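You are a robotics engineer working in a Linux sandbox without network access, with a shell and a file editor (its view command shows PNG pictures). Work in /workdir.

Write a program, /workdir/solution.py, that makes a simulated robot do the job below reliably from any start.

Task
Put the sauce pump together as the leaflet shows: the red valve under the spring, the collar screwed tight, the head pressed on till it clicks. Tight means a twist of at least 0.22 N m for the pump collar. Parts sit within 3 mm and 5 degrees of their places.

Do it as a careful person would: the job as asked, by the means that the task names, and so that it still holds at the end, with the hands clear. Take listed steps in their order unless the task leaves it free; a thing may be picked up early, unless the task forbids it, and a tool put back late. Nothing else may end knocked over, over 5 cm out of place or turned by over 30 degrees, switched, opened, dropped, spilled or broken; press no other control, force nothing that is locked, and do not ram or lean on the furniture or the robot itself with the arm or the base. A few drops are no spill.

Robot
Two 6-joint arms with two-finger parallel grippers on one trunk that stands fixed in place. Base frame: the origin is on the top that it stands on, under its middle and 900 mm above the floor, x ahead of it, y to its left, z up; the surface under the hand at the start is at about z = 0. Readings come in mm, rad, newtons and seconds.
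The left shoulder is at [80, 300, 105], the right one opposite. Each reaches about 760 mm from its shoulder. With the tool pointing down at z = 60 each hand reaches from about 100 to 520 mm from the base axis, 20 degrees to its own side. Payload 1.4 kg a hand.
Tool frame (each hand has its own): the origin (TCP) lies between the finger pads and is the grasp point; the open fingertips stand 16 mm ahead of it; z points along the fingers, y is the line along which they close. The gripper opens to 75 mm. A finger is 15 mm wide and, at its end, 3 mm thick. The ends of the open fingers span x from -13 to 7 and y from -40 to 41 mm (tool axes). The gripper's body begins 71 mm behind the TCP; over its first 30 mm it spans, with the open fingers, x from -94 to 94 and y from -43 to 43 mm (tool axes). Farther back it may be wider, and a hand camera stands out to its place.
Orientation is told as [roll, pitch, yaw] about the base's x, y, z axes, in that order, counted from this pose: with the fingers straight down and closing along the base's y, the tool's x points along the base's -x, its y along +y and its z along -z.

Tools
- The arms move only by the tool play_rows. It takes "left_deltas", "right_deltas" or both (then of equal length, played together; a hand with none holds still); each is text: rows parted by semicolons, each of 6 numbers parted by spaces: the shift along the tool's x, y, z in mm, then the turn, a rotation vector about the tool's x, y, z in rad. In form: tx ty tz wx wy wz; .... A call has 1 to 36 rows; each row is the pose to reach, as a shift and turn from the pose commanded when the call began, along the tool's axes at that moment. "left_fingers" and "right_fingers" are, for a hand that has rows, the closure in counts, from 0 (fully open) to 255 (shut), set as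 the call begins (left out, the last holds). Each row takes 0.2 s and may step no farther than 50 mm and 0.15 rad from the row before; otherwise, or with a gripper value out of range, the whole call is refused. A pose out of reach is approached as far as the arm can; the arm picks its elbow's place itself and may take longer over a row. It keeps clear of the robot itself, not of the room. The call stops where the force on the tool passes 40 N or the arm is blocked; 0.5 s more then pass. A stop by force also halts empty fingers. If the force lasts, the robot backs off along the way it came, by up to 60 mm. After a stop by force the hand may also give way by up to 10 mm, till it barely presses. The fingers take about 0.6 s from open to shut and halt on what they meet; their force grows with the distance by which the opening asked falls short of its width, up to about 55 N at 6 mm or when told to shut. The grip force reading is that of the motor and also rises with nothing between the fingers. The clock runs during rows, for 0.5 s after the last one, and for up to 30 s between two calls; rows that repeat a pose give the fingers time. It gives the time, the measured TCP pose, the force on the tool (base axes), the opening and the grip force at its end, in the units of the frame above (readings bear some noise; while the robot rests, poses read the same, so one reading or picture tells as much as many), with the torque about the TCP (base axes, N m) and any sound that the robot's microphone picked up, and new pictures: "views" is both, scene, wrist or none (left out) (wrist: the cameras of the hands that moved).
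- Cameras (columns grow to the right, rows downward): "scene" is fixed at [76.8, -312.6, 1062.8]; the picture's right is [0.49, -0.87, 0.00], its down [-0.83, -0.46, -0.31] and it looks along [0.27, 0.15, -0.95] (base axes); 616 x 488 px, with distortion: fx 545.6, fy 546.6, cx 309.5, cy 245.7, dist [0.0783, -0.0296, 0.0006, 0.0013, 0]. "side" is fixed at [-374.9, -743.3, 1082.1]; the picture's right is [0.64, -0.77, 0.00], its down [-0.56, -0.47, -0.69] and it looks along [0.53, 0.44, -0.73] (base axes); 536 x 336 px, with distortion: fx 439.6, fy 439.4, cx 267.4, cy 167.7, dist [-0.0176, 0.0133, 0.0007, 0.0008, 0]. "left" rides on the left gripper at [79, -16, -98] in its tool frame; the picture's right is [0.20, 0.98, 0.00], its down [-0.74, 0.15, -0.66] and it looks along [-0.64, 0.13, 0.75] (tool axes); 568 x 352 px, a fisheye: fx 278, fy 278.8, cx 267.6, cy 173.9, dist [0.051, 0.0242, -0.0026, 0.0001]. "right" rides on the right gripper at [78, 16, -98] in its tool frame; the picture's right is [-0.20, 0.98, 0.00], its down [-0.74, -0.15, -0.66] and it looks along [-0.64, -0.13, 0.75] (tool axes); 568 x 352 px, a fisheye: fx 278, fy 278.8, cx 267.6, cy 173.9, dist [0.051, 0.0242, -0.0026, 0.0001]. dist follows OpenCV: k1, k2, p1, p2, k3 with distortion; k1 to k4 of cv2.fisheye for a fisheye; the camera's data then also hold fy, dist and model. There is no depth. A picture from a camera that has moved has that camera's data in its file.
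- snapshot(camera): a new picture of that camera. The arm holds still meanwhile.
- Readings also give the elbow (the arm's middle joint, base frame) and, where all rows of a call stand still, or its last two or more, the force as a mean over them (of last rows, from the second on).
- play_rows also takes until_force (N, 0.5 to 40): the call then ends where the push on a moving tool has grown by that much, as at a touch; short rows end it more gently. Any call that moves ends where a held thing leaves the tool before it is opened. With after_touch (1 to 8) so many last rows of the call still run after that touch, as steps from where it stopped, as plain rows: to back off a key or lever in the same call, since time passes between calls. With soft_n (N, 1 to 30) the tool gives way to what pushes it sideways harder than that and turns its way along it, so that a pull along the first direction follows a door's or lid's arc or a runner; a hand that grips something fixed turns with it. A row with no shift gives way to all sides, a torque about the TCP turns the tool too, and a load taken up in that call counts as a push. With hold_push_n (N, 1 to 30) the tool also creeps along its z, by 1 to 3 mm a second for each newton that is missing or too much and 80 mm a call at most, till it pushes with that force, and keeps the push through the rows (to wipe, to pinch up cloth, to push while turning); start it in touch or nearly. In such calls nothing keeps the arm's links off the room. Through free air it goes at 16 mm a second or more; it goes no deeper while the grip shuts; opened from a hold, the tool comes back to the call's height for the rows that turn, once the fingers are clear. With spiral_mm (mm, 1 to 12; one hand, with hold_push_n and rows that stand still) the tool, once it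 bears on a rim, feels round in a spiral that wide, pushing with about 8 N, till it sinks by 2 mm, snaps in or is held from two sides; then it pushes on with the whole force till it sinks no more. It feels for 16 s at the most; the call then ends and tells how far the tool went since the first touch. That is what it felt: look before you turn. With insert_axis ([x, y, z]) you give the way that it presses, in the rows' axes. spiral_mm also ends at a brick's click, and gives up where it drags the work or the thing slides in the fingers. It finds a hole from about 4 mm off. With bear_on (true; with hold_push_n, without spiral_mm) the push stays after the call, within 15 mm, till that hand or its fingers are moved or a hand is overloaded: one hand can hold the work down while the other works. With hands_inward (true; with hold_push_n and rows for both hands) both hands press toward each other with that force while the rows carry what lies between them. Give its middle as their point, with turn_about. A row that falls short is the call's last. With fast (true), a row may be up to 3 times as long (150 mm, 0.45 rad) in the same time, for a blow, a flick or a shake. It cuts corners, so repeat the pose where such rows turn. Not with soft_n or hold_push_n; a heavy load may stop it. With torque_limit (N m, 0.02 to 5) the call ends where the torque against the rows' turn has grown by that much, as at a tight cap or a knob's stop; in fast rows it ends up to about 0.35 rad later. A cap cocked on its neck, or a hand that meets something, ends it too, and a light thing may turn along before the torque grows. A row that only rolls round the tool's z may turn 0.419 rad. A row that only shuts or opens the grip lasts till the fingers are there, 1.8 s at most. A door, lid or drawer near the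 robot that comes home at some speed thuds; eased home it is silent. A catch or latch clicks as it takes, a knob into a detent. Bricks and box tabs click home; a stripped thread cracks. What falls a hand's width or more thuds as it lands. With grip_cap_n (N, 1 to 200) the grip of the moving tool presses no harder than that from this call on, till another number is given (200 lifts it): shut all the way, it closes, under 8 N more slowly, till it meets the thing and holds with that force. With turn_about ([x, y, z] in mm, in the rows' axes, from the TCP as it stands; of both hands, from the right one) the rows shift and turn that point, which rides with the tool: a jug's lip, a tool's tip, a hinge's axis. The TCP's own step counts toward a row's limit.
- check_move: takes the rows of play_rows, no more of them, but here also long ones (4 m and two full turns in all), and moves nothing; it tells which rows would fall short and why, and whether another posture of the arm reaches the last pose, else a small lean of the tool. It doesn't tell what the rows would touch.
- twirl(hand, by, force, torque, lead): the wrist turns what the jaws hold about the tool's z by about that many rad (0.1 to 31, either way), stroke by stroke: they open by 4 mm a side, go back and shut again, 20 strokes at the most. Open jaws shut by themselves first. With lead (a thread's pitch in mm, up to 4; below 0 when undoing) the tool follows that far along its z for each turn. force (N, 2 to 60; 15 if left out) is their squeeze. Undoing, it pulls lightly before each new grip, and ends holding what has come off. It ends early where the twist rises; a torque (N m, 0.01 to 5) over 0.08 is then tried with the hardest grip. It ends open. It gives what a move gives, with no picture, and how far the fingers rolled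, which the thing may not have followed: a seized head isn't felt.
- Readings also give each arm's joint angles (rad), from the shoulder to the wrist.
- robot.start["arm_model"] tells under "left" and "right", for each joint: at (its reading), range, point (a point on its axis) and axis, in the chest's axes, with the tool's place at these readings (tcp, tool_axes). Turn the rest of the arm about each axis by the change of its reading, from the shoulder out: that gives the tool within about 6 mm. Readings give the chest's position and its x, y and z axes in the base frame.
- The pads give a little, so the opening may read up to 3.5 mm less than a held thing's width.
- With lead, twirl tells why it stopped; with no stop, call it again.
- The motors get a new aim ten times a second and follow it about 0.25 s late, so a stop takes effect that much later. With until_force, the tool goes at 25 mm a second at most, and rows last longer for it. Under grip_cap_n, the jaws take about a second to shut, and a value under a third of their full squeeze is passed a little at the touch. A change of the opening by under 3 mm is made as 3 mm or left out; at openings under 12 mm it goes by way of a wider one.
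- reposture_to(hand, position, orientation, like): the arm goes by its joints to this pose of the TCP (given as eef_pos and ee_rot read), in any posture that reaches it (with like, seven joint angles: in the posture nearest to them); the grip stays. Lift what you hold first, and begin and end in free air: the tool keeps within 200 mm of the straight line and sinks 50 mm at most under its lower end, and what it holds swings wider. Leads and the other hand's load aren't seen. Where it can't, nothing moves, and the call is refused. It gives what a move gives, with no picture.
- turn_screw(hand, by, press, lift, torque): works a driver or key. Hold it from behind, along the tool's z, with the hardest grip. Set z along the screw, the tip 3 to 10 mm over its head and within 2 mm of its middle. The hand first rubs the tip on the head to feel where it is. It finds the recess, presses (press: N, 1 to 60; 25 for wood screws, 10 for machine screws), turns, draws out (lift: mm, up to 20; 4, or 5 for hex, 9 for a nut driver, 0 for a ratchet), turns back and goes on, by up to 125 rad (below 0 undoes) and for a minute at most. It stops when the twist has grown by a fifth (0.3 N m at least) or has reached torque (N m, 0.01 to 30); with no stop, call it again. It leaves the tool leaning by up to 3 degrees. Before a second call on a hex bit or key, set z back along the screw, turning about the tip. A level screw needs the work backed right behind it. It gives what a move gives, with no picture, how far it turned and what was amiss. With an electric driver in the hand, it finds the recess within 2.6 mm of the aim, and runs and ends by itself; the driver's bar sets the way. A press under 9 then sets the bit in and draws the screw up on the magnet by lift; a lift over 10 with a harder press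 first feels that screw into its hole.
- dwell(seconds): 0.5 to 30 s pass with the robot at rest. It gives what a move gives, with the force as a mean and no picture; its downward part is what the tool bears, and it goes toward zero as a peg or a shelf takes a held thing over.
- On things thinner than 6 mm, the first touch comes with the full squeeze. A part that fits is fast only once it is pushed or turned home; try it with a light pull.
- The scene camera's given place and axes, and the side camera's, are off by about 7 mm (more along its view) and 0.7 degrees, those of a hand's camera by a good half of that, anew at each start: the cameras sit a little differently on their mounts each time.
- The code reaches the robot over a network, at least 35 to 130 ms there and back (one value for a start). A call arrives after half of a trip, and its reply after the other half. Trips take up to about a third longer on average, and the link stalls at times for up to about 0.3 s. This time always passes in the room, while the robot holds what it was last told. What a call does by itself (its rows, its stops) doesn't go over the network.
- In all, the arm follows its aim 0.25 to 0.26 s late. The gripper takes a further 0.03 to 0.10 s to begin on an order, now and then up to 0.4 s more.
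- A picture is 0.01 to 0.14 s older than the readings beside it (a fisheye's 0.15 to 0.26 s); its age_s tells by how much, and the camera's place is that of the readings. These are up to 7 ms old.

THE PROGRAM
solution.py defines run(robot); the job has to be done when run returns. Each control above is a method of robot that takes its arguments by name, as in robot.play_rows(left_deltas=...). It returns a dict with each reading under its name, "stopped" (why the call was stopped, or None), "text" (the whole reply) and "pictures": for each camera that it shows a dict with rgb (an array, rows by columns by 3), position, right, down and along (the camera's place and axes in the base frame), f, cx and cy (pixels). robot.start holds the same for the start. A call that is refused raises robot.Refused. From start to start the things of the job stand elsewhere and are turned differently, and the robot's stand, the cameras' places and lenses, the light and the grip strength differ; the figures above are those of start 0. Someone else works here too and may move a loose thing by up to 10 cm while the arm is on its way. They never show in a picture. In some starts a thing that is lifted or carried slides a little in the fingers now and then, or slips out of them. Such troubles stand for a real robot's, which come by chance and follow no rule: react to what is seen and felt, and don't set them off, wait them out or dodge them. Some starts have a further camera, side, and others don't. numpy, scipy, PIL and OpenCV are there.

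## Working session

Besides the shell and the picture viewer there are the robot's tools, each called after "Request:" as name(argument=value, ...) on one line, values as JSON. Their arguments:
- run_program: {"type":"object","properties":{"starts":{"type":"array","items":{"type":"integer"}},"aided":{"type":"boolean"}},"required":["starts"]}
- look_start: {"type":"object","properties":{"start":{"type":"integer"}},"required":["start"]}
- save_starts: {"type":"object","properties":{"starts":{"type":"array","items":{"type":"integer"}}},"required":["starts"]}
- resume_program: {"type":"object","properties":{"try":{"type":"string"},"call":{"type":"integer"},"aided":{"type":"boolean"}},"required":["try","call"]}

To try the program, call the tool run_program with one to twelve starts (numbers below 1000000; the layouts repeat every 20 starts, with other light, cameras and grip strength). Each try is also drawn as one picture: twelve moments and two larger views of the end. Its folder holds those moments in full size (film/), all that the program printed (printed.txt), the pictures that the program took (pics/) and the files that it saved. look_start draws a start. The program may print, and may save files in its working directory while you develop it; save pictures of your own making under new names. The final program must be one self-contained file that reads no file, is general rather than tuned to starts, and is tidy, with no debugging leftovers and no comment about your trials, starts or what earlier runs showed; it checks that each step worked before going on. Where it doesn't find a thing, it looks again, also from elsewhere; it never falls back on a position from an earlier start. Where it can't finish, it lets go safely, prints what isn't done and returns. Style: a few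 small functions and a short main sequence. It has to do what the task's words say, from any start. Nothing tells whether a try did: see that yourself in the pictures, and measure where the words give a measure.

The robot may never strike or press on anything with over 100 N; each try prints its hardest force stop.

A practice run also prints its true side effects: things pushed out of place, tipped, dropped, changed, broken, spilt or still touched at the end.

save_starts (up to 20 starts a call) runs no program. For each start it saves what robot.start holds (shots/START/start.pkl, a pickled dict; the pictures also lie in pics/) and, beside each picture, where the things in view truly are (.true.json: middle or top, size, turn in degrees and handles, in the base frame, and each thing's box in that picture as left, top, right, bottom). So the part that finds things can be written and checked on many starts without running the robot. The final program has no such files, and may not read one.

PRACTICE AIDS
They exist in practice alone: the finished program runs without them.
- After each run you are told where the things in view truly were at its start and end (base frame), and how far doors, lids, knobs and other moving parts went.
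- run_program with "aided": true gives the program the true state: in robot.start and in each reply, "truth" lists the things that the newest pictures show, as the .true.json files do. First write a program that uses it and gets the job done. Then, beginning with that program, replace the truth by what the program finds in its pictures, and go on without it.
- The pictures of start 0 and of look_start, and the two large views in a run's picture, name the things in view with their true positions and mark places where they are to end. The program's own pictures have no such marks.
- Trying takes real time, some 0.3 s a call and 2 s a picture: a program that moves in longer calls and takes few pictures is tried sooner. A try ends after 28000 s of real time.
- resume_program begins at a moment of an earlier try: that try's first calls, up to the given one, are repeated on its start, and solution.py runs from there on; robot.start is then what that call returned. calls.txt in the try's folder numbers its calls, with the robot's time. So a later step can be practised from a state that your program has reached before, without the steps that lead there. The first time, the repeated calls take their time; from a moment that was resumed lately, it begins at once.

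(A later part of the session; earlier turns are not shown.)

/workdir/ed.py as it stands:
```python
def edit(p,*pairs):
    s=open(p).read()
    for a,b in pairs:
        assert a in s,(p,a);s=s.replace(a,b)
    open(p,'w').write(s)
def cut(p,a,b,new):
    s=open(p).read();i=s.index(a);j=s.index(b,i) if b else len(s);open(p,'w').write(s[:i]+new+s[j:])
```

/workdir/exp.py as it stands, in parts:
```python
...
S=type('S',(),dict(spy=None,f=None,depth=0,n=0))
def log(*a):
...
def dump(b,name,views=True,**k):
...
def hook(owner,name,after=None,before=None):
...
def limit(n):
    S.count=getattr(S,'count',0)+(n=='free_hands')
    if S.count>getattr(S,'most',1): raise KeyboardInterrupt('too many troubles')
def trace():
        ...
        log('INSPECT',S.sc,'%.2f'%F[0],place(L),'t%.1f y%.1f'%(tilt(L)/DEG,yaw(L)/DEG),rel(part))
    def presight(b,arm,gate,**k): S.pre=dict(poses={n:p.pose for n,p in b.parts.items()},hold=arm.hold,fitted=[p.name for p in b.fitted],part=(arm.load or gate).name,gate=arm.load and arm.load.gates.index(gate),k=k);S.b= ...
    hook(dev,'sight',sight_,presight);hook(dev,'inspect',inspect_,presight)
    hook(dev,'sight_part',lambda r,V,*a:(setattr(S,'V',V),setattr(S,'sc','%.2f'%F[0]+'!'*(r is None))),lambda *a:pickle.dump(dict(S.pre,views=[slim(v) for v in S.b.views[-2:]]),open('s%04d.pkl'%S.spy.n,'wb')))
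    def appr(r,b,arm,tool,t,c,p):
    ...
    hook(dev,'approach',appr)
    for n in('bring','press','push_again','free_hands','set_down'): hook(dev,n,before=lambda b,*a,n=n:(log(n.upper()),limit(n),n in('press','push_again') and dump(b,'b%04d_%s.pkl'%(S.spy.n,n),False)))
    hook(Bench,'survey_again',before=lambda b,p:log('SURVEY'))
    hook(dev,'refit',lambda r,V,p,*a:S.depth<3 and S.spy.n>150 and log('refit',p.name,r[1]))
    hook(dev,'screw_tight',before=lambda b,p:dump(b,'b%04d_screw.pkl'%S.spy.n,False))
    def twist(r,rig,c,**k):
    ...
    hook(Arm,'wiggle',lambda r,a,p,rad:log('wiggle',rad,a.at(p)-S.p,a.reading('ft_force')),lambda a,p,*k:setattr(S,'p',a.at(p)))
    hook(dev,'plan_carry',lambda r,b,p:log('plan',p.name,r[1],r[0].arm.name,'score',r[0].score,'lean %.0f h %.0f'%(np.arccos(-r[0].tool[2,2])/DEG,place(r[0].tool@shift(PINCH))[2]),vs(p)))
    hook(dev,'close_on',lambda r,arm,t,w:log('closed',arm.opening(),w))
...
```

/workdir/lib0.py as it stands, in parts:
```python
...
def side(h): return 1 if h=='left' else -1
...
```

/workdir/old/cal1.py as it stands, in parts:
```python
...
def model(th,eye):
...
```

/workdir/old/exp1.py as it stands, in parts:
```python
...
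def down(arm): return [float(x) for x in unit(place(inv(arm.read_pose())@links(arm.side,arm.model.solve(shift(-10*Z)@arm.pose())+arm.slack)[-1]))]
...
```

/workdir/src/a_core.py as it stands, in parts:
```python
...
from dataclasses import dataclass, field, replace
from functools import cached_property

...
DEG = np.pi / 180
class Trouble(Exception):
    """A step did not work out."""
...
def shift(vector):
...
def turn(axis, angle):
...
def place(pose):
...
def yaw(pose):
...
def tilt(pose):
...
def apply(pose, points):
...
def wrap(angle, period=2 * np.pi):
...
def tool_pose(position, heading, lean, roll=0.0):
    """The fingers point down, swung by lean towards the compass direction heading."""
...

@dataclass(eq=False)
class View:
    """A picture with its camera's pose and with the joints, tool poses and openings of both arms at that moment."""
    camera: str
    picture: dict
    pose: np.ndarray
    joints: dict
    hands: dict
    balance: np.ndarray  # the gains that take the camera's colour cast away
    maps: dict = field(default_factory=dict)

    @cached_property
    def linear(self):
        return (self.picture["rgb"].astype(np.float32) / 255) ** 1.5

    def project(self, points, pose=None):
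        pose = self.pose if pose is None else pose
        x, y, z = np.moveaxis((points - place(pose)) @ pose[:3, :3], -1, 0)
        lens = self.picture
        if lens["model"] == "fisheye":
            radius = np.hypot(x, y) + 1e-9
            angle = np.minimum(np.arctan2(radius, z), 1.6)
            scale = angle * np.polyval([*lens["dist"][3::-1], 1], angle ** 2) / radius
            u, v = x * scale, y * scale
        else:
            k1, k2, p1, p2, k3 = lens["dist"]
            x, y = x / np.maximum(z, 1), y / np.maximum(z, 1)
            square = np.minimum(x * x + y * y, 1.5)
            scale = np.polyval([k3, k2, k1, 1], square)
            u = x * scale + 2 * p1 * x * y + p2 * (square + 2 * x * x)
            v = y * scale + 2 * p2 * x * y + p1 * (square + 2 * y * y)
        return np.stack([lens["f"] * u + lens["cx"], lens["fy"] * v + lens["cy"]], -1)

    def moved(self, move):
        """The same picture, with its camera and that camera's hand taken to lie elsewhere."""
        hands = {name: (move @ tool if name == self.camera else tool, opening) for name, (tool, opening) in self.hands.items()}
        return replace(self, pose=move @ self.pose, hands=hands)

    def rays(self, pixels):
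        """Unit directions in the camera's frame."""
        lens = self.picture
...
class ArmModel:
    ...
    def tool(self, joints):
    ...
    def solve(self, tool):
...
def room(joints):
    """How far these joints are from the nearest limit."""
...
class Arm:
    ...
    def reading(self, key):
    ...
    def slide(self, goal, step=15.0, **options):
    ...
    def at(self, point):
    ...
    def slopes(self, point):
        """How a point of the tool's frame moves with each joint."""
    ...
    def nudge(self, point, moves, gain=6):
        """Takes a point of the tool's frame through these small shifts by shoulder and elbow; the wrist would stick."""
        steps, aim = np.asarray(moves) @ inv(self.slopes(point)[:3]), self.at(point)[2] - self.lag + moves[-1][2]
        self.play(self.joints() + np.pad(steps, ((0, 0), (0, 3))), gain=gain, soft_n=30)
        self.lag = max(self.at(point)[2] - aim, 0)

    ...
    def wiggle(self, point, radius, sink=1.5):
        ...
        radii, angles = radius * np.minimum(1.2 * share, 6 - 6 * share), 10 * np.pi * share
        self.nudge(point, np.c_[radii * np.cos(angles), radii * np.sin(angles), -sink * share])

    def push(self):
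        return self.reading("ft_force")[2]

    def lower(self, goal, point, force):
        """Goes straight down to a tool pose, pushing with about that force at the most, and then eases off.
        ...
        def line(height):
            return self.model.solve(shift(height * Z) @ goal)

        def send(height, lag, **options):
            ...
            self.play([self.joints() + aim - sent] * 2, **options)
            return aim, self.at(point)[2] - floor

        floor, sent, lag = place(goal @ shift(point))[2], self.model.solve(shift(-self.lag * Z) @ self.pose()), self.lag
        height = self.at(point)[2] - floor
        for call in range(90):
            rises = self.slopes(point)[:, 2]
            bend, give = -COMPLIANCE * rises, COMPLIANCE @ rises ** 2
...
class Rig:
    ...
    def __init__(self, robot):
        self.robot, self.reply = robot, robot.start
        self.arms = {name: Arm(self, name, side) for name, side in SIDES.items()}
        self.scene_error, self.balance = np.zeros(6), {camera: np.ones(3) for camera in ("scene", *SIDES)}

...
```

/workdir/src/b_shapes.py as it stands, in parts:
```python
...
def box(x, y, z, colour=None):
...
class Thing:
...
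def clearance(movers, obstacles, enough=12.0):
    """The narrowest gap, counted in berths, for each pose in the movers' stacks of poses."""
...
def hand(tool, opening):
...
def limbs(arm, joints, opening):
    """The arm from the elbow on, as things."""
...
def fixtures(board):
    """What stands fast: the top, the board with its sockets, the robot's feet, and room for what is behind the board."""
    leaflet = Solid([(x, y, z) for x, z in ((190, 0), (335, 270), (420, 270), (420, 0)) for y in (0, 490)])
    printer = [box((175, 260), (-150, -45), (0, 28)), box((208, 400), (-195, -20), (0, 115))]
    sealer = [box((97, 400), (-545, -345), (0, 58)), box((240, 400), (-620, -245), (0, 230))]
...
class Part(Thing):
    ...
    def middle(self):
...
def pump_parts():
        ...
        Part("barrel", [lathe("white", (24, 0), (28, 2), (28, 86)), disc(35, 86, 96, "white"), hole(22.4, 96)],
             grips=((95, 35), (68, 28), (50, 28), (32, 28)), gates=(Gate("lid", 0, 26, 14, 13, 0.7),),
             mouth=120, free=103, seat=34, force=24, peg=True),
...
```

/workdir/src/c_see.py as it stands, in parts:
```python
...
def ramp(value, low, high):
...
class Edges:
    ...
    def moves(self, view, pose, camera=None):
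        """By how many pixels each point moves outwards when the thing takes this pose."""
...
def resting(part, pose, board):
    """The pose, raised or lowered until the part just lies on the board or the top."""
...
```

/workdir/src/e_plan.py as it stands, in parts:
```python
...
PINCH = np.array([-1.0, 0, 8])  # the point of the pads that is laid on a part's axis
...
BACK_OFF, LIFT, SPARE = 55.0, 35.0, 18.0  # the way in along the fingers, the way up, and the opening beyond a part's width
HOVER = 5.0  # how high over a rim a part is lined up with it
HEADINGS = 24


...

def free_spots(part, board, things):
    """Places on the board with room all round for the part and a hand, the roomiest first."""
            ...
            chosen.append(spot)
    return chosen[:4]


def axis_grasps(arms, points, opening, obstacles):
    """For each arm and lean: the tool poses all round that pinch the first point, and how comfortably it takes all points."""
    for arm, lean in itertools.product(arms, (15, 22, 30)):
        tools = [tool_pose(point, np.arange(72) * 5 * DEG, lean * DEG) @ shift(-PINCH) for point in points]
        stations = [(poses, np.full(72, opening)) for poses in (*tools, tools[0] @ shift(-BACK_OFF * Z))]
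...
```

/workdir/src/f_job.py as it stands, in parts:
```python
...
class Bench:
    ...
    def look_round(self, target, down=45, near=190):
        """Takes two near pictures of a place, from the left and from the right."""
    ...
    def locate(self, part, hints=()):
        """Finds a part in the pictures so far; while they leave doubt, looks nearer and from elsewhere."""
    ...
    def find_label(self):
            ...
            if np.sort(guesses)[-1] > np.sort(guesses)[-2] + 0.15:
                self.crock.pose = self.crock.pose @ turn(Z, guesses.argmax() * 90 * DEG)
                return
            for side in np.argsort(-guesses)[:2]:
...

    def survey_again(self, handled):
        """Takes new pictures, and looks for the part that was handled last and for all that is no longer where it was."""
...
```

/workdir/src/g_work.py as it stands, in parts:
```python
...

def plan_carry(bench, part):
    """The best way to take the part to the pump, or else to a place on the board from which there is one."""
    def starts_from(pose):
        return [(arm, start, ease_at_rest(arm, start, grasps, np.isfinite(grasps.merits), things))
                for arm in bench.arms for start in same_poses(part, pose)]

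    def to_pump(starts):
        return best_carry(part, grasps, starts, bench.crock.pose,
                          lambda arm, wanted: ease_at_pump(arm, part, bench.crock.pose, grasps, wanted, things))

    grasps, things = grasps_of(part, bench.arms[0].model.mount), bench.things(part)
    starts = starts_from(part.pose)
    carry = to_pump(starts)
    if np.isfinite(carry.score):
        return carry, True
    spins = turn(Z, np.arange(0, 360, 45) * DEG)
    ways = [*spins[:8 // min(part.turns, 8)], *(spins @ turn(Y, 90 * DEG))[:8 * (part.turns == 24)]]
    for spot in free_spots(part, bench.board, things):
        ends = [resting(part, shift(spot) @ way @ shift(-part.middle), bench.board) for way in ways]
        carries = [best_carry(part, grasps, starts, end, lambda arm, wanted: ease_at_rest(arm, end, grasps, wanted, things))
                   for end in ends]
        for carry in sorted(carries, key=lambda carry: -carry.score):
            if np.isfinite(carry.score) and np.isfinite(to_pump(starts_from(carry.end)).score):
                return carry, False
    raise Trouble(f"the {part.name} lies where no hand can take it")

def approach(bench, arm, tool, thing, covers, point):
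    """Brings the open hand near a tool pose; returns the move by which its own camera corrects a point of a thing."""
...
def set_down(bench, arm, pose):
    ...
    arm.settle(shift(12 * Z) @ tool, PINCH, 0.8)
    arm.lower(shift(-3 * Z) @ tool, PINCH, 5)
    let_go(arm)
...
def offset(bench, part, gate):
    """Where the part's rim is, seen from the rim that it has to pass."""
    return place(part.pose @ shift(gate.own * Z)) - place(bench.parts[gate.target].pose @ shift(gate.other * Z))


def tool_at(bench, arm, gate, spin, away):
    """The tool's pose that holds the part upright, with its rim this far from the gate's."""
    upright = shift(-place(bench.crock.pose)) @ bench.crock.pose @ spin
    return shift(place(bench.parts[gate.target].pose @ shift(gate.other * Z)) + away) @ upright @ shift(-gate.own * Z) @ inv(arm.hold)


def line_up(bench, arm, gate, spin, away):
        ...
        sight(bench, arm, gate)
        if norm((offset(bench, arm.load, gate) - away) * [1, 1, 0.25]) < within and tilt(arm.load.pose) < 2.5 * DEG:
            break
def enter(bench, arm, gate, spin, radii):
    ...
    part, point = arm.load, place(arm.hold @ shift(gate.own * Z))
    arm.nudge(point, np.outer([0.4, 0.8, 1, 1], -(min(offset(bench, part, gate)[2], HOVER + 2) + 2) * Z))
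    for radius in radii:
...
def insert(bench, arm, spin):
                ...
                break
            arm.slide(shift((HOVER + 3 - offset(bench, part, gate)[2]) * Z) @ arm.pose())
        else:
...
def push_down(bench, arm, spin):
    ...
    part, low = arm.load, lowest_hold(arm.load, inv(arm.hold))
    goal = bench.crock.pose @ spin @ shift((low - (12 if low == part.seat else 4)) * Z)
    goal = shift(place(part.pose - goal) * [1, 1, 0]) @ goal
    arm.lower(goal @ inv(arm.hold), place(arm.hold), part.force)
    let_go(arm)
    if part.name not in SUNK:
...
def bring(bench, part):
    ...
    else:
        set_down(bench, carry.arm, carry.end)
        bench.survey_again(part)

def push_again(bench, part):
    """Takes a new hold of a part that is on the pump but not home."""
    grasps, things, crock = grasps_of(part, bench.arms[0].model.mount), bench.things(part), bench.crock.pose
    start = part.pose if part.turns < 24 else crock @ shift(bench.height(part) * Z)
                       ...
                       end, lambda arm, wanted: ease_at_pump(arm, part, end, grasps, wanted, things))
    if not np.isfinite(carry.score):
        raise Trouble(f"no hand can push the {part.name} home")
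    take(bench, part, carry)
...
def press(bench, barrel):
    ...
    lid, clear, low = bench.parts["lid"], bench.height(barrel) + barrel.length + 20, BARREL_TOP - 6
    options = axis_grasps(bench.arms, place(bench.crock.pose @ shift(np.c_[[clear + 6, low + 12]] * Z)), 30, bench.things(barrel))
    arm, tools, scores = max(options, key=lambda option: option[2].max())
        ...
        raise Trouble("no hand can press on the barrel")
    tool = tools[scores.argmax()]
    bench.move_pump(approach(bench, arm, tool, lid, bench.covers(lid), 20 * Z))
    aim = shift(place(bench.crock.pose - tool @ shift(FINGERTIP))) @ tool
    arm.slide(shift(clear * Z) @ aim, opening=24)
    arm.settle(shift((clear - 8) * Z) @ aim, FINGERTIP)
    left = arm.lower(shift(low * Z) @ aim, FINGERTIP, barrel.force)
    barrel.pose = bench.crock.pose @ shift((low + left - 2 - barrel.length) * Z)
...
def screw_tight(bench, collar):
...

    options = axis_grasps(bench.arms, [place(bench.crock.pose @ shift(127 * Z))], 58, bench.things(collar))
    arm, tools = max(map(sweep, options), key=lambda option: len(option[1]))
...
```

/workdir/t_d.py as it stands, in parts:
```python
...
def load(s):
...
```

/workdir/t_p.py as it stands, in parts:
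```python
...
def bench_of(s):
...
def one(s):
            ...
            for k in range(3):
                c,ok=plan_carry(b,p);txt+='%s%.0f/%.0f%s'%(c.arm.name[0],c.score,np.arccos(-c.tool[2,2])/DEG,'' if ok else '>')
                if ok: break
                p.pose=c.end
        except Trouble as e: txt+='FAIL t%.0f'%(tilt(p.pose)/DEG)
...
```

```bash
cd /workdir; cat > p1.py <<'EOF'
from ed import *
edit('src/a_core.py',('from functools import cached_property','from functools import cache, cached_property'))
cut('src/e_plan.py','@dataclass\nclass Grasps','def free_spots','''@dataclass
class Grasps:
    """Ways to hold a part, as arrays over heading and kind: the tool in the part's frame, the width held, and merit."""
    tools: np.ndarray
    widths: np.ndarray
    merits: np.ndarray


def grasps_of(part):
    """Across the part's axis at each of its grips and at any lean, and by its two ends."""
    kinds = [(height, width, lean, 0, rank) for rank, (height, width) in enumerate(part.grips) for lean in range(-145, 146, 10)]
    kinds += [(part.middle[2], part.length, 90, roll, 4) for roll in (-90, 90) if part.length < 50]
    height, width, lean, roll, rank = np.array(kinds, float).T
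    tools = SPINS[:, None] @ tool_pose(height[:, None] * Z, 0, lean * DEG, roll * DEG) @ shift(-PINCH)
    widths = np.tile(width, (len(SPINS), 1))
    gaps = clearance(hand(tools.reshape(-1, 4, 4), widths.reshape(-1, 1) + 3), [part.at(np.eye(4))])
    return Grasps(tools, widths, np.where(gaps.reshape(widths.shape) > 0.7, -rank, -np.inf))


def ease(arm, stations, wanted, obstacles):
    """How comfortably the arm takes all stations, each a pair of tool poses and openings; -inf where it cannot."""
    joints = [arm.model.solve(tools[wanted]) for tools, _ in stations]
    slack = np.min([room(q) for q in joints], axis=0)
    gaps = np.where(slack > 0.04, 10.0, 0)
    for q, (_, openings) in zip(joints, stations):
        open_ = gaps > 3
        if open_.any():
            movers = limbs(arm, q[open_], np.minimum(openings[wanted][open_, None], 75))
            gaps[open_] = np.minimum(gaps[open_], clearance(movers, obstacles, 10.0))
    scores = np.full(wanted.shape, -np.inf)
    scores[wanted] = np.where(gaps > 3, np.minimum(slack, 0.3) / 0.1 + gaps / 2, -np.inf)
    return scores


def ease_at_rest(arms, pose, grasps, obstacles):
    """For each arm and grasp: the ease of taking a part up from this pose, or of setting it down there."""
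    tools, opening = pose @ grasps.tools, grasps.widths + SPARE
    stations = [(tools, opening), (tools @ shift(-0.4 * BACK_OFF * Z), opening), (tools @ shift(-BACK_OFF * Z), opening + 75),
                (shift(LIFT * Z) @ tools, grasps.widths)]
    lean = np.pi - tilt(tools)
    wanted = np.isfinite(grasps.merits).any(0) & (lean < 50 * DEG + place(tools)[..., 2] / 150)
    return np.array([ease(arm, stations, wanted, obstacles) - abs(lean - 20 * DEG) / (30 * DEG) for arm in arms])


def lowest_hold(part, tools):
    """How far down on the pump the part can be carried, with the tool held like this in the part's frame."""
    fingertips = apply(tools, FINGER[:6])[..., 2].min(-1)
    return np.maximum(part.seat, (part.mouth if part.peg else part.seat) + 1.5 - fingertips)


def arrival(part):
    """The height on the pump to which a part is brought before it is looked at."""
    return part.mouth + 16 + part.gates[0].blocked / 2


def ease_at_pump(arms, part, crock, grasps, obstacles):
    """The same for putting it on the pump; it is better if the hand's camera sees what the part goes into."""
    height, lean = lowest_hold(part, grasps.tools), np.pi - tilt(grasps.tools)
    low, high = crock @ shift(height[..., None] * Z) @ grasps.tools, crock @ shift(arrival(part) * Z) @ grasps.tools
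    opening = grasps.widths + SPARE
    stations = [(low, opening), (high, grasps.widths), (low @ shift(-BACK_OFF * Z), opening)]
    wanted = np.isfinite(grasps.merits) & (height <= part.free) & (lean < 110 * DEG) & (abs(grasps.tools[..., 2, 1]) < 0.5)
    below = place(inv(grasps.tools @ arms[0].model.mount) @ shift(-12 * Z))
    unseen = ramp(abs(np.arctan2(below[..., 1], below[..., 2])), 28 * DEG, 36 * DEG)
    merits = -abs(lean - 20 * DEG) / (20 * DEG) - (grasps.tools[..., 2, 0] < 0) - 4 * unseen
    return np.array([ease(arm, stations, wanted, obstacles) + merits for arm in arms])


def spun(eases):
    """The eases for each of the SPINS that the part may be given."""
    return np.array([np.roll(eases, -k, -2) for k in range(len(SPINS))])


def same_poses(part, pose):
    return [pose] + part.reversible * [pose @ shift(2 * part.middle) @ turn(X, np.pi)]


@dataclass
class Carry:
    """One taking up and setting down: the part as it lies and as it is to lie, and the tool in its frame."""
    score: float
    arm: Arm
    start: np.ndarray
    end: np.ndarray
    tool: np.ndarray
    width: float


def best_carry(arms, grasps, starts, taking, ends, putting):
    """Taking and putting hold the eases at each of the starts and ends."""
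    scores = np.array(taking)[:, None] + putting + grasps.merits
    start, end, arm, *grasp = np.unravel_index(scores.argmax(), scores.shape)
    return Carry(scores.max(), arms[arm], starts[start], ends[end], grasps.tools[tuple(grasp)], grasps.widths[tuple(grasp)])


def stops_at(spot, arms, part, board, grasps, obstacles):
    """Ways to leave a part at a spot: upright, tipped so that it falls upright, or on its side.

    For each: its poses over all spins, the ease of putting it so, and of taking it up again."""
    def eases(way):
        pose = resting(part, shift(spot) @ way @ shift(-part.middle), board)
        fits = clearance([part.at(pose @ SPINS)], obstacles) > 1
        return pose @ SPINS, spun(ease_at_rest(arms, pose, grasps, obstacles)) + np.where(fits, 0, -np.inf)[:, None, None, None]

    poses, upright = eases(np.eye(4))
    stops = [(poses, upright + 6, upright)]
    for spin in SPINS[::3]:
        if part.length < 30:
            stops.append((*eases(spin @ turn(Y, 30 * DEG) @ inv(spin)), upright))
        if part.name != "lid":
            poses, lying = eases(spin @ turn(Y, -90 * DEG))
            stops.append((poses, lying - 2, lying))
    return stops


''')
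edit('src/e_plan.py',('HEADINGS = 24\n','SPINS = turn(Z, np.arange(0, 360, 15) * DEG)\n'),('return chosen[:4]','return chosen[:3]'))
cut('src/g_work.py','def plan_carry','def approach','''def plan_carry(bench, part):
    """The first carry of the best way to the pump, and whether it ends there or at a stop on the board."""
    @cache
    def stops():
        spots = free_spots(part, bench.board, things)
        return [np.concatenate(column) for column in
                zip(*(stop for spot in spots for stop in stops_at(spot, arms, part, bench.board, grasps, things)))]

    arms, grasps, things, starts = bench.arms, grasps_of(part), bench.things(part), same_poses(part, part.pose)
    taking, step = [ease_at_rest(arms, start, grasps, things) for start in starts], len(SPINS) // part.turns
    at_pump = ease_at_pump(arms, part, bench.crock.pose, grasps, things)
    for steepest, count in ((60, 0), (60, 1), (110, 0), (60, 2), (110, 1), (110, 2)):
        ends = bench.crock.pose @ SPINS[::step]
        putting = spun(np.where(tilt(grasps.tools) > (180 - steepest) * DEG, at_pump, -np.inf))[::step]
        for _ in range(count):
            ends, leaving, retaking = stops()
            putting = leaving + (retaking + putting.max(0) + grasps.merits).max((1, 2, 3), keepdims=True)
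        carry = best_carry(arms, grasps, starts, taking, ends, putting)
        if np.isfinite(carry.score):
            return carry, count == 0
    raise Trouble(f"the {part.name} lies where no hand can take it")


''')
cut('src/g_work.py','    grasps, things, crock = grasps_of(part, bench','    if not np.isfinite(carry.score):\n        raise Trouble(f"no hand can push','''    grasps, things, crock = grasps_of(part), bench.things(part), bench.crock.pose
    start = part.pose if part.turns < 24 else crock @ shift(bench.height(part) * Z)
    end = crock @ turn(Z, yaw(inv(crock) @ start) - wrap(yaw(inv(crock) @ start), 2 * np.pi / part.turns))
    carry = best_carry(bench.arms, grasps, [start], [ease_at_rest(bench.arms, start, grasps, things)],
                       [end], ease_at_pump(bench.arms, part, end, grasps, things)[None])
''')
edit('src/g_work.py',('arm.lower(shift(-3 * Z) @ tool, PINCH, 5)','arm.lower(shift(-6 * Z) @ tool, PINCH, 5)'))
edit('t_p.py',("'' if ok else '>')","'' if ok else '>%.0f>'%(tilt(c.end)/DEG))"),("p.pose=c.end","p.pose=c.end if tilt(c.end)>1 else resting(p,shift(place(c.end))@turn(Z,yaw(c.end)),b.board)"))
EOF
PYTHONPATH=. python p1.py; time python t_p.py "[20,23,25,28,30,32,33,36]"
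```

```text
20 lid r14/25; bar r12/35; val r11/25; spr r11/25; plu r14/35; col r13/35; fir r11/35; sec r14/35; hea r35/15>0>l13/45 (15s) ['head(0.21) 35mm 0deg']
23 lid r14/25; bar r11/35; val l11/35; spr r27/55>0>r12/55; plu r14/25; col r14/35; fir r12/35; sec r14/35; hea r35/15>0>r14/35 (13s) 
25 lid r14/25; bar r12/45; val r10/45; spr r11/25; plu r14/25; col r14/35; fir r12/25; sec r14/35; hea r25/65>30>r13/35 (19s) ['head(0.32) 2mm 9deg']
28 lid r14/25; bar FAIL t90 (11s); val r11/35; spr r11/25; plu r14/25; col r14/35; fir r11/25; sec r26/105>90>l13/55 (21s); hea r35/25>0>r14/35 (20s) 
30 lid l14/25; bar r20/115>90>l12/55 (14s); val l11/25; spr r11/25; plu r14/25; col r14/35; fir r12/25; sec r13/25; hea r35/35>0>r13/35 (21s) 
32 lid l13/35; bar l11/55; val l11/35; spr l27/65>0>l11/55; plu r12/25; col l13/45; fir l10/45; sec l13/45; hea r35/25>0>l13/45 (17s) 
33 lid r14/25; bar l13/25; val l12/25; spr r11/25; plu r14/25; col r14/35; fir r12/25; sec l23/85>90>l13/45 (21s); hea r12/35 
36 lid r14/25; bar l23/105>90>r13/55 (11s); val r11/35; spr FAIL t91; plu r14/25; col r14/35; fir r8/35; sec r14/25; hea r14/35 ['spring(0.32) 212mm 89deg']
real	2m27.605s
user	4m30.354s
sys	0m9.676s
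```

```bash
cd /workdir; cat > t_diag.py <<'EOF'
from t_p import *
def diag(s,n):
    b,_=bench_of(s)
    for p in list(b.parts.values())[1:]:
        if p.name==n: break
        p.pose=b.crock.pose@shift(p.seat*Z);b.fitted.append(p)
    g=grasps_of(p);out={}
    def ok(th): return np.isfinite(ease_at_rest(b.arms,p.pose,g,th)+g.merits)
    cnt=lambda th:ok(th).sum()
    T=b.things(p);out['all']=cnt(T);out['reach']=cnt([]);base=[t for t in T if t.name in('top','board')];out['top+board']=nb=cnt(base)
    for t in T:
        if t not in base and norm(place(t.pose)-place(p.pose))<(900 if t.name in('behind','sockets','feet') else 300):
            c=cnt(base+[t])
            if c<nb: out[t.name]=c
    print(s,n,{k:int(v) for k,v in out.items()},place(inv(b.board.pose)@b.crock.pose),flush=True)
    for a,h,k in np.argwhere(ok(base))[:40]: t=g.tools[h,k];print((int(a),'h%.0f'%place(t@shift(PINCH))[2],'l%.0f'%(180-tilt(t)/DEG),'w%.0f'%(180-tilt(p.pose@t)/DEG),[x.name for x in T if x not in base and x.name in out and not np.isfinite(ease_at_rest([b.arms[a]],p.pose,Grasps(g.tools[h:h+1,k:k+1],g.widths[h:h+1,k:k+1],g.merits[h:h+1,k:k+1]),[x])).any()]),end=' ')
if __name__=='__main__': Pool(2).starmap(diag,eval(sys.argv[1]),1)
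EOF
python t_diag.py "[(28,'barrel')]"
```

```text
28 barrel {'all': 0, 'reach': 132, 'top+board': 49, 'behind': 6, 'crock': 21, 'lid': 22, 'valve': 48} [-14.79 -18.28  13.42]
(1, 'h95', 'l105', 'w17', ['behind']) (1, 'h95', 'l115', 'w26', ['behind']) (1, 'h95', 'l125', 'w36', ['behind', 'crock', 'lid']) (1, 'h68', 'l105', 'w17', ['behind']) (1, 'h68', 'l115', 'w26', ['behind', 'crock', 'lid']) (1, 'h68', 'l125', 'w36', ['behind', 'crock', 'lid']) (1, 'h50', 'l105', 'w17', ['behind']) (1, 'h50', 'l115', 'w26', ['behind', 'crock', 'lid']) (1, 'h50', 'l125', 'w36', ['behind', 'crock', 'lid']) (1, 'h32', 'l95', 'w9', ['behind']) (1, 'h32', 'l105', 'w17', ['behind', 'crock', 'lid']) (1, 'h32', 'l115', 'w26', ['crock', 'lid']) (1, 'h32', 'l125', 'w36', ['crock', 'lid', 'valve']) (1, 'h95', 'l95', 'w9', ['behind']) (1, 'h95', 'l105', 'w17', ['behind']) (1, 'h95', 'l115', 'w26', ['behind']) (1, 'h95', 'l125', 'w36', ['behind', 'crock', 'lid']) (1, 'h68', 'l95', 'w9', ['behind']) (1, 'h68', 'l105', 'w17', ['behind']) (1, 'h68', 'l115', 'w26', ['behind', 'crock', 'lid']) (1, 'h68', 'l125', 'w36', ['behind', 'crock', 'lid']) (1, 'h50', 'l95', 'w9', ['behind']) (1, 'h50', 'l105', 'w17', ['behind', 'crock', 'lid']) (1, 'h50', 'l115', 'w26', ['behind', 'crock', 'lid']) (1, 'h50', 'l125', 'w36', ['behind', 'crock', 'lid']) (1, 'h32', 'l85', 'w9', ['behind']) (1, 'h32', 'l95', 'w9', ['behind', 'crock', 'lid']) (1, 'h32', 'l105', 'w17', ['behind', 'crock', 'lid']) (1, 'h32', 'l115', 'w26', ['crock', 'lid']) (1, 'h32', 'l125', 'w36', ['crock', 'lid']) (1, 'h95', 'l95', 'w23', ['behind']) (1, 'h68', 'l95', 'w23', ['behind']) (1, 'h68', 'l105', 'w27', ['behind']) (1, 'h68', 'l115', 'w33', ['behind', 'crock', 'lid']) (1, 'h68', 'l125', 'w41', ['behind', 'crock', 'lid']) (1, 'h50', 'l85', 'w23',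 ['behind']) (1, 'h50', 'l95', 'w23', ['behind']) (1, 'h50', 'l105', 'w27', ['behind', 'crock', 'lid']) (1, 'h50', 'l115', 'w33', ['behind', 'crock', 'lid']) (1, 'h50', 'l125', 'w41', ['behind', 'crock', 'lid']) 
```

```bash
cd /workdir; cat > p1.py <<'EOF'
from ed import *
edit('src/b_shapes.py',('(335, 270)','(360, 270)'),('box((208, 400), (-195, -20), (0, 115))','box((224, 400), (-165, -25), (0, 102))'))
EOF
PYTHONPATH=. python p1.py; time python t_p.py "[28,24,29,21]"
```

```text
24 lid r14/25; bar l24/95>90>r12/45 (12s); val r11/25; spr r11/25; plu r14/35; col r14/35; fir r11/35; sec r14/35; hea r12/35 ['barrel(0.31) 10mm 1deg']
28 lid r14/25; bar FAIL t90 (11s); val r11/35; spr r11/25; plu r14/25; col r14/35; fir r11/25; sec r26/105>90>l13/55 (19s); hea r35/25>0>r14/35 (18s) 
29 lid l14/25; bar l33/75>0>r13/35 (13s); val r12/25; spr r11/25; plu r14/25; col r14/35; fir r12/25; sec r12/55; hea r35/25>0>r14/35 (21s) 
21 lid r14/25; bar l11/45; val r11/35; spr l9/45; plu r14/25; col r14/35; fir r12/25; sec r11/55; hea r14/35 
real	1m10.078s
user	2m10.130s
sys	0m5.019s
```

```bash
cd /workdir; cat > t_diag2.py <<'EOF'
from t_p import *
b,_=bench_of(28);l=b.parts['lid'];l.pose=b.crock.pose@shift(94*Z);b.fitted.append(l);p=b.parts['barrel'];g=grasps_of(p);T=b.things(p)
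E=ease_at_rest(b.arms,p.pose,g,T)+g.merits;print('take options',np.isfinite(E).sum())
base=[t for t in T if t.name in('top','board')];beh=[t for t in T if t.name=='behind'][0];arm=b.arms[1]
for a,h,k in np.argwhere(np.isfinite(ease_at_rest(b.arms,p.pose,g,[t for t in T if t is not beh])+g.merits)):
    t=p.pose@g.tools[h,k];r=[]
    for nm,tt,op in(('at',t,46),('back',t@shift(-55*Z),75)):
        for m in limbs(arm,arm.model.solve(tt[None]),op):
            for i,s in enumerate(beh.solids):
                c=clearance([m],[Thing('x',[s],beh.pose)])[0]
                if c<2.2: r.append('%s:%s/%d %.0f'%(nm,m.name,i,c))
    print('h%.0f l%.0f w%.0f'%(place(g.tools[h,k]@shift(PINCH))[2],180-tilt(g.tools[h,k])/DEG,180-tilt(t)/DEG),r)
EOF
python t_diag2.py
```

```text
take options 0
h95 l105 w17 ['at:finger/0 -8', 'at:finger/1 -12', 'at:finger/2 -25', 'at:palm/0 -12', 'at:palm/2 -12', 'at:body/0 2', 'back:finger/0 -5', 'back:palm/0 -4']
h95 l115 w26 ['at:finger/0 -8', 'at:finger/1 -12', 'at:finger/2 -17', 'at:palm/0 -12', 'at:palm/2 -8', 'back:finger/0 1']
h68 l105 w17 ['at:finger/0 -5', 'at:finger/1 -5', 'at:finger/2 -9', 'at:palm/0 -11', 'at:palm/2 -6']
h50 l105 w17 ['at:finger/0 -1', 'at:finger/1 1', 'at:palm/0 -6', 'at:palm/2 -4']
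h32 l95 w9 ['at:palm/0 -8', 'at:palm/2 -5']
h95 l95 w9 ['at:finger/0 1', 'at:finger/2 -17', 'at:finger/1 -14', 'at:finger/2 -32', 'at:palm/0 2', 'at:palm/2 -22', 'at:body/2 1', 'back:finger/0 1', 'back:finger/2 -4']
h95 l105 w17 ['at:finger/0 -1', 'at:finger/2 -11', 'at:finger/1 -12', 'at:finger/2 -23', 'at:palm/2 -14']
h95 l115 w26 ['at:finger/0 -2', 'at:finger/2 -7', 'at:finger/1 -12', 'at:finger/2 -13', 'at:palm/2 -7']
h68 l95 w9 ['at:finger/0 -2', 'at:finger/2 -8', 'at:finger/1 -9', 'at:finger/2 -17', 'at:palm/2 -18']
h68 l105 w17 ['at:finger/0 -2', 'at:finger/2 -3', 'at:finger/1 -7', 'at:finger/2 -4', 'at:palm/2 -8']
h50 l95 w9 ['at:finger/0 1', 'at:finger/2 -1', 'at:finger/1 -3', 'at:finger/2 0', 'at:palm/2 -14']
h32 l85 w9 ['at:finger/1 -0', 'at:palm/2 -16', 'at:body/2 -6']
h95 l95 w23 ['at:finger/2 -26', 'at:finger/1 -13', 'at:finger/2 -33', 'at:palm/2 -36', 'at:body/2 -11', 'back:finger/2 -5', 'back:finger/2 -5']
h68 l95 w23 ['at:finger/0 0', 'at:finger/2 -20', 'at:finger/1 -11', 'at:finger/2 -10', 'at:palm/2 -23', 'at:body/2 -7']
h68 l105 w27 ['at:finger/0 -2', 'at:finger/2 -10', 'at:finger/1 -11', 'at:palm/2 -10']
h50 l85 w23 ['at:finger/2 -19', 'at:finger/1 -8', 'at:finger/2 -6', 'at:palm/2 -26', 'at:body/2 -13', 'back:palm/2 2']
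h50 l95 w23 ['at:finger/2 -10', 'at:finger/1 -5', 'at:palm/2 -13', 'at:body/2 -0']
h32 l85 w23 ['at:finger/2 -6', 'at:finger/1 -3', 'at:palm/2 -15', 'at:body/2 -6']
h68 l115 w33 ['at:finger/0 -11', 'at:finger/1 -3', 'at:finger/2 -2', 'at:palm/0 -20']
h50 l115 w33 ['at:finger/0 -3', 'at:palm/0 -6']
h32 l105 w27 ['at:palm/0 -7']
```

```bash
cd /workdir; cat > p1.py <<'EOF'
from ed import *
edit('src/b_shapes.py',('(50, 28), (32, 28))','(50, 28), (32, 28), (14, 28))'))
edit('exp.py',("hook(Bench,'survey_again',before=lambda b,p:log('SURVEY'))","hook(Bench,'survey_again',before=lambda b,p:(log('SURVEY'),setattr(S,'pre2',{n:q.pose for n,q in b.parts.items()})))\n    hook(Bench,'locate',before=lambda b,p,hints=():S.spy.n>150 and dump(b,'l%04d_%s.pkl'%(S.spy.n,p.name.replace(' ','')),hints=hints,pre=getattr(S,'pre2',0)))"),
("'lean %.0f h %.0f'%(np.arccos(-r[0].tool[2,2])/DEG,place(r[0].tool@shift(PINCH))[2])","'lean %.0f h %.0f end t%.0f'%(np.arccos(-r[0].tool[2,2])/DEG,place(r[0].tool@shift(PINCH))[2],tilt(r[0].end)/DEG)"),
("getattr(S,'most',1)","getattr(S,'most',4)"))
EOF
PYTHONPATH=. python p1.py; python t_p.py "[28,36]"; cat solution.py; sed -n '/^def mount/,$p' src/g_work.py
```

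```text
36 lid r14/25; bar l23/95>90>r13/55 (13s); val r11/35; spr FAIL t91; plu r14/25; col r14/35; fir r8/35; sec r14/25; hea r14/35 ['spring(0.32) 212mm 89deg']
28 lid r14/25; bar r17/105>90>r13/55 (14s); val r11/35; spr r11/25; plu r14/25; col r14/35; fir r11/25; sec r26/105>90>l13/55 (17s); hea r35/25>0>r14/35 (17s) 
import sys;sys.path.insert(0,'/workdir')
from exp import *
def run(robot):
    b=Bench(Spy(robot));trace()
    try:
        b.survey()
        for p in list(b.parts.values())[1:]: dev.mount(b,p)
        b.park(*b.arms)
    except BaseException: oops()
    verdict(b)
def mount(bench, part):
    """Gets a part into its place, and looks afresh whenever something goes wrong on the way."""
    troubled = False
    for _ in range(10):
        try:
            if troubled:
                free_hands(bench)
                bench.survey_again(part)
            troubled, tight = False, part.name != "collar"
            if not bench.on_pump(part):
                bring(bench, part)
            elif part.name == "barrel":
                press(bench, part)
            elif part.name == "collar" and bench.height(part) < part.free:
                inspect(bench, screw_tight(bench, part), part)
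                tight = True
            elif not is_home(bench, part):
                push_again(bench, part)
            if bench.on_pump(part) and is_home(bench, part) and tight:
                bench.fitted.append(part)
                for done in bench.fitted[:-1] if part.name in SUNK else bench.fitted:
                    done.pose = bench.crock.pose @ shift(done.seat * Z)
                return
        except Trouble as trouble:
            print(f"Looking again, as {trouble}.")
            troubled = True
    raise Trouble(f"the {part.name} would not go into its place")
```

```bash
cd /workdir; cat > p1.py <<'EOF'
from ed import *
edit('src/a_core.py',
('''        steps, aim = np.asarray(moves) @ inv(self.slopes(point)[:3]), self.at(point)[2] - self.lag + moves[-1][2]
''','''        steps, aim = np.asarray(moves) @ inv(self.slopes(point)[:3]), self.at(point) + moves[-1] - self.lag * self.rig.up
'''),
('self.lag = max(self.at(point)[2] - aim, 0)','self.lag = max((self.at(point) - aim) @ self.rig.up, 0)'),
('''        self.nudge(point, np.c_[radii * np.cos(angles), radii * np.sin(angles), -sink * share])
''','''        across = np.cross(self.rig.up, np.c_[radii * np.cos(angles), radii * np.sin(angles), 0 * share])
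        self.nudge(point, across - np.outer(sink * share, self.rig.up))
'''),
('return self.reading("ft_force")[2]','return self.reading("ft_force") @ self.rig.up'),
('self.model.solve(shift(height * Z) @ goal)','self.model.solve(shift(height * up) @ goal)'),
('return aim, self.at(point)[2] - floor','return aim, (self.at(point) - floor) @ up'),
('''        floor, sent, lag = place(goal @ shift(point))[2], self.model.solve(shift(-self.lag * Z) @ self.pose()), self.lag
        height = self.at(point)[2] - floor
''','''        up, floor, lag = self.rig.up, place(goal @ shift(point)), self.lag
        sent, height = self.model.solve(shift(-lag * up) @ self.pose()), (self.at(point) - floor) @ up
'''),
('rises = self.slopes(point)[:, 2]','rises = self.slopes(point) @ up'),
('''        self.robot, self.reply = robot, robot.start
''','''        self.robot, self.reply, self.up = robot, robot.start, Z  # up is the direction against which parts are pushed in
'''))
edit('src/e_plan.py',('''def axis_grasps(arms, points, opening, obstacles):
    """For each arm and lean: the tool poses all round that pinch the first point, and how comfortably it takes all points."""''','''def axis_grasps(arms, crock, heights, opening, obstacles):
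    """For each arm and lean: the tool poses all round the pump at the first height, and its ease at all heights."""'''),
('tools = [tool_pose(point, np.arange(72) * 5 * DEG, lean * DEG) @ shift(-PINCH) for point in points]','tools = [crock @ tool_pose(height * Z, np.arange(72) * 5 * DEG, lean * DEG) @ shift(-PINCH) for height in heights]'))
edit('src/f_job.py',('''                self.crock.pose = self.crock.pose @ turn(Z, guesses.argmax() * 90 * DEG)
''','''                self.crock.pose, self.rig.up = self.crock.pose @ turn(Z, guesses.argmax() * 90 * DEG), self.crock.pose[:3, 2]
'''),
('''    def survey_again(self, handled):''','''    def find_again(self, part):
        """Looks how a part has come to lie that was just set down."""
        self.views.clear()
        self.look_round(place(part.pose @ shift(part.middle)), 55)
        self.locate(part, [part.pose])

    def survey_again(self, handled):'''))
edit('src/g_work.py',
('''    """Where the part's rim is, seen from the rim that it has to pass."""
    return place(part.pose @ shift(gate.own * Z)) - place(bench.parts[gate.target].pose @ shift(gate.other * Z))
''','''    """Where the part's rim is, seen from the rim that it has to pass, in the crock's axes."""
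    return place(part.pose @ shift(gate.own * Z) - bench.parts[gate.target].pose @ shift(gate.other * Z)) @ bench.crock.pose[:3, :3]
'''),
('''    upright = shift(-place(bench.crock.pose)) @ bench.crock.pose @ spin
    return shift(place(bench.parts[gate.target].pose @ shift(gate.other * Z)) + away) @ upright @ shift(-gate.own * Z) @ inv(arm.hold)
''','''    at_gate = shift(place(bench.parts[gate.target].pose @ shift(gate.other * Z) - bench.crock.pose)) @ bench.crock.pose
    return at_gate @ shift(away - gate.own * Z) @ spin @ inv(arm.hold)
'''),
('and tilt(arm.load.pose) < 2.5 * DEG','and tilt(inv(bench.crock.pose) @ arm.load.pose) < 2.5 * DEG'),
('HOVER + 2) + 2) * Z))','HOVER + 2) + 2) * bench.rig.up))'),
('arm.slide(shift((HOVER + 3 - offset(bench, part, gate)[2]) * Z) @ arm.pose())','arm.slide(shift((HOVER + 3 - offset(bench, part, gate)[2]) * bench.rig.up) @ arm.pose())'),
('''    goal = bench.crock.pose @ spin @ shift((low - (12 if low == part.seat else 4)) * Z)
    goal = shift(place(part.pose - goal) * [1, 1, 0]) @ goal
    arm.lower(goal @ inv(arm.hold), place(arm.hold), part.force)
''','''    goal = place(inv(bench.crock.pose) @ part.pose) * [1, 1, 0] + (low - (12 if low == part.seat else 4)) * Z
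    arm.lower(bench.crock.pose @ shift(goal) @ spin @ inv(arm.hold), place(arm.hold), part.force)
'''),
('''        set_down(bench, carry.arm, carry.end)
        bench.survey_again(part)''','''        set_down(bench, carry.arm, carry.end)
        bench.find_again(part)'''),
('axis_grasps(bench.arms, place(bench.crock.pose @ shift(np.c_[[clear + 6, low + 12]] * Z)), 30, bench.things(barrel))','axis_grasps(bench.arms, bench.crock.pose, (clear + 6, low + 12), 30, bench.things(barrel))'),
('''    tool = tools[scores.argmax()]
''','''    tool, up = tools[scores.argmax()], bench.rig.up
'''),
('shift(clear * Z) @ aim','shift(clear * up) @ aim'),('shift((clear - 8) * Z) @ aim','shift((clear - 8) * up) @ aim'),('shift(low * Z) @ aim','shift(low * up) @ aim'),
('axis_grasps(bench.arms, [place(bench.crock.pose @ shift(127 * Z))], 58, bench.things(collar))','axis_grasps(bench.arms, bench.crock.pose, [127], 58, bench.things(collar))'))
EOF
PYTHONPATH=. python p1.py; python -c "import dev"; sed -n '/^def screw_tight/,/^def is_home/p' src/g_work.py; ls runs/020*; cat runs/020*/solution.py | tail -50
```

```text
def screw_tight(bench, collar):
    """Turns the collar stroke by stroke, with the hand leaning past the stem, until it takes a firm twist."""
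    def sweep(option):
        runs = np.isfinite(np.tile(option[2], 2))
        lengths = [np.argmin(np.append(runs[start:start + 25], False)) for start in range(72)]
        start = max(range(72), key=lambda start: (lengths[start], np.tile(option[2], 2)[start:start + lengths[start]].sum()))
        return option[0], option[1][np.arange(start, start + lengths[start])[::-1] % 72]

    options = axis_grasps(bench.arms, bench.crock.pose, [127], 58, bench.things(collar))
    arm, tools = max(map(sweep, options), key=lambda option: len(option[1]))
    if len(tools) < 6:
        raise Trouble("no hand has room to turn the collar")
    tools = approach(bench, arm, tools[len(tools) // 2], collar, bench.covers(collar), collar.middle) @ tools
    path, at = arm.model.solve(tools), len(tools) // 2
    arm.slide(tools[at], opening=58)
    for _ in range(int(1700 / (5 * len(tools) - 5))):
        arm.play([*path[at::-1], path[0], path[0]])
        arm.settle(tools[0], PINCH, 0.8)
        arm.grip(0)
        arm.slide(shift(-1.5 * Z) @ arm.pose())
        at, twist = 0, 0.0
        while at < len(path) - 1 and twist < TIGHT:
            count = min(6 if twist < 0.2 else 1, len(path) - 1 - at)
            arm.play([*(arm.joints() + path[at + 1:at + 1 + count] - path[at])[[*range(count), -1, -1]]], torque_limit=0.3)
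            at, twist = max(at + 1, norm(path - arm.joints(), axis=1).argmin()), arm.reading("torque")[2]
        arm.grip(58)
        if twist >= TIGHT:
            arm.slide(arm.pose() @ shift(-BACK_OFF * Z), opening=75)
            collar.pose = bench.crock.pose @ shift((collar.seat + 1) * Z)
            return arm
    raise Trouble("the collar does not come tight")


def is_home(bench, part):
b_screw.pkl
calls.txt
film
film.png
pics
printed.txt
solution.py
views.pkl
import sys;sys.path.insert(0,'/workdir')
from exp import *
def run(robot):
    spy,b,st=resume(robot,'019_start19/b_collar_in.pkl')
    try:
        arm=b.rig.arms[st['arm']];o=b.rig.other(arm);grip,end=st['grip'],st['end'];part=b.parts['collar']
        arm.slide(shift(3*Z)@arm.pose());arm.grip(60);centre=place(arm.pose()@grip@shift(19*Z))
        n,_,lean,h0=stroke_plan(b,centre,[arm]);print('plan',n*5,lean/DEG,h0/DEG,'now',yaw(arm.pose())/DEG+180)
        span=min(n*5-5,120)*DEG;h0=h0-(n*5*DEG-5*DEG-span)/2
        T=lambda h:tool_pose(centre,h,lean)@shift(-PINCH)
        def arc(h1,h2,**k):
            hs=np.linspace(h1,h2,int(abs(h2-h1)/.08)+2)[1:];p=arm.model.solve(T(hs));return arm.play([*p,p[-1],p[-1]],**k)
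        b.travel(o,parked(o));hn=yaw(arm.pose())+np.pi;hn=h0+wrap(hn-h0);arm.slide(T(hn))
        for s in range(9):
            arc(hn,h0);hover(arm,T(h0),PINCH,.8,4);arm.grip(0);arm.nudge(-2*Z);out=[];hn=h0
            for k in range(4):
                r=arc(hn,hn-span/4,torque_limit=.5);hn=h0+wrap(yaw(arm.pose())+np.pi-h0);out.append('%.2f'%arm.reading('torque')[2])
                if r['stopped']: break
            b.rig.look(arm.name);print(s,out,'F',arm.reading('ft_force'),place(arm.pose()@shift(PINCH))-centre,tt(b,'collar'),spy.truth['sauce crock']['yaw'],brief(r))
            arm.grip(58)
            if r['stopped']: break
        dump(b,'b_screw.pkl',n=spy.n,centre=centre,lean=lean,h0=h0,hn=hn,end=end,arm=arm.name);print(spy.n)
    except Exception: oops()
    finally: vdump(b.views)
```

```bash
cd /workdir; cat runs/020*/printed.txt | cut -c1-200 | head -14
```

```text
plan 175 14.999999999999998 29.999999999999996 now 264.44890878691876
0 ['0.08', '0.03', '0.04', '0.06'] F [-0.3 -1.   7.3] [-0.33 -0.13 -0.43] collar [263.  32. 140.] y-51 t1 [127. 154.] 159.0 
1 ['0.03', '0.01', '0.01', '0.06'] F [2.3 1.2 2.5] [-0.15  0.13 -0.35] collar [264.  31. 139.] y-168 t0 [126. 152.] 159.0 
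2 ['0.06', '0.02', '0.05', '0.04'] F [-1.   1.2  0.4] [-0.03 -0.06 -0.74] collar [264.  32. 138.] y72 t0 [125. 151.] 159.0 
3 ['0.08', '0.05', '0.07', '0.05'] F [-1.1  1.4  0.8] [-0.31 -0.49 -0.45] collar [264.  31. 138.] y-47 t0 [124. 151.] 159.0 
4 ['0.05', '0.03', '0.09', '0.06'] F [-2.5  1.8 -2.5] [ 0.7   0.33 -0.65] collar [264.  31. 137.] y-166 t1 [124. 150.] 159.0 
5 ['0.08', '0.07', '0.08', '0.06'] F [ 0.4 -1.  -0.4] [-0.87 -0.67 -0.33] collar [264.  32. 136.] y73 t1 [123. 149.] 159.0 
6 ['0.10', '0.05', '0.05', '0.08'] F [-1.8  1.5  0. ] [-0.05 -0.09 -0.24] collar [264.  32. 135.] y-45 t0 [122. 149.] 159.0 
7 ['0.07', '0.07', '0.06', '0.06'] F [-0.7  0.  -0.3] [-0.1   0.24 -0.34] collar [263.  31. 135.] y-163 t1 [121. 148.] 159.0 
8 ['0.04', '0.06', '0.05', '0.08'] F [1.2 1.8 5.8] [-0.46 -0.07 -0.74] collar [264.  32. 133.] y79 t0 [120. 146.] 159.0 
552
```

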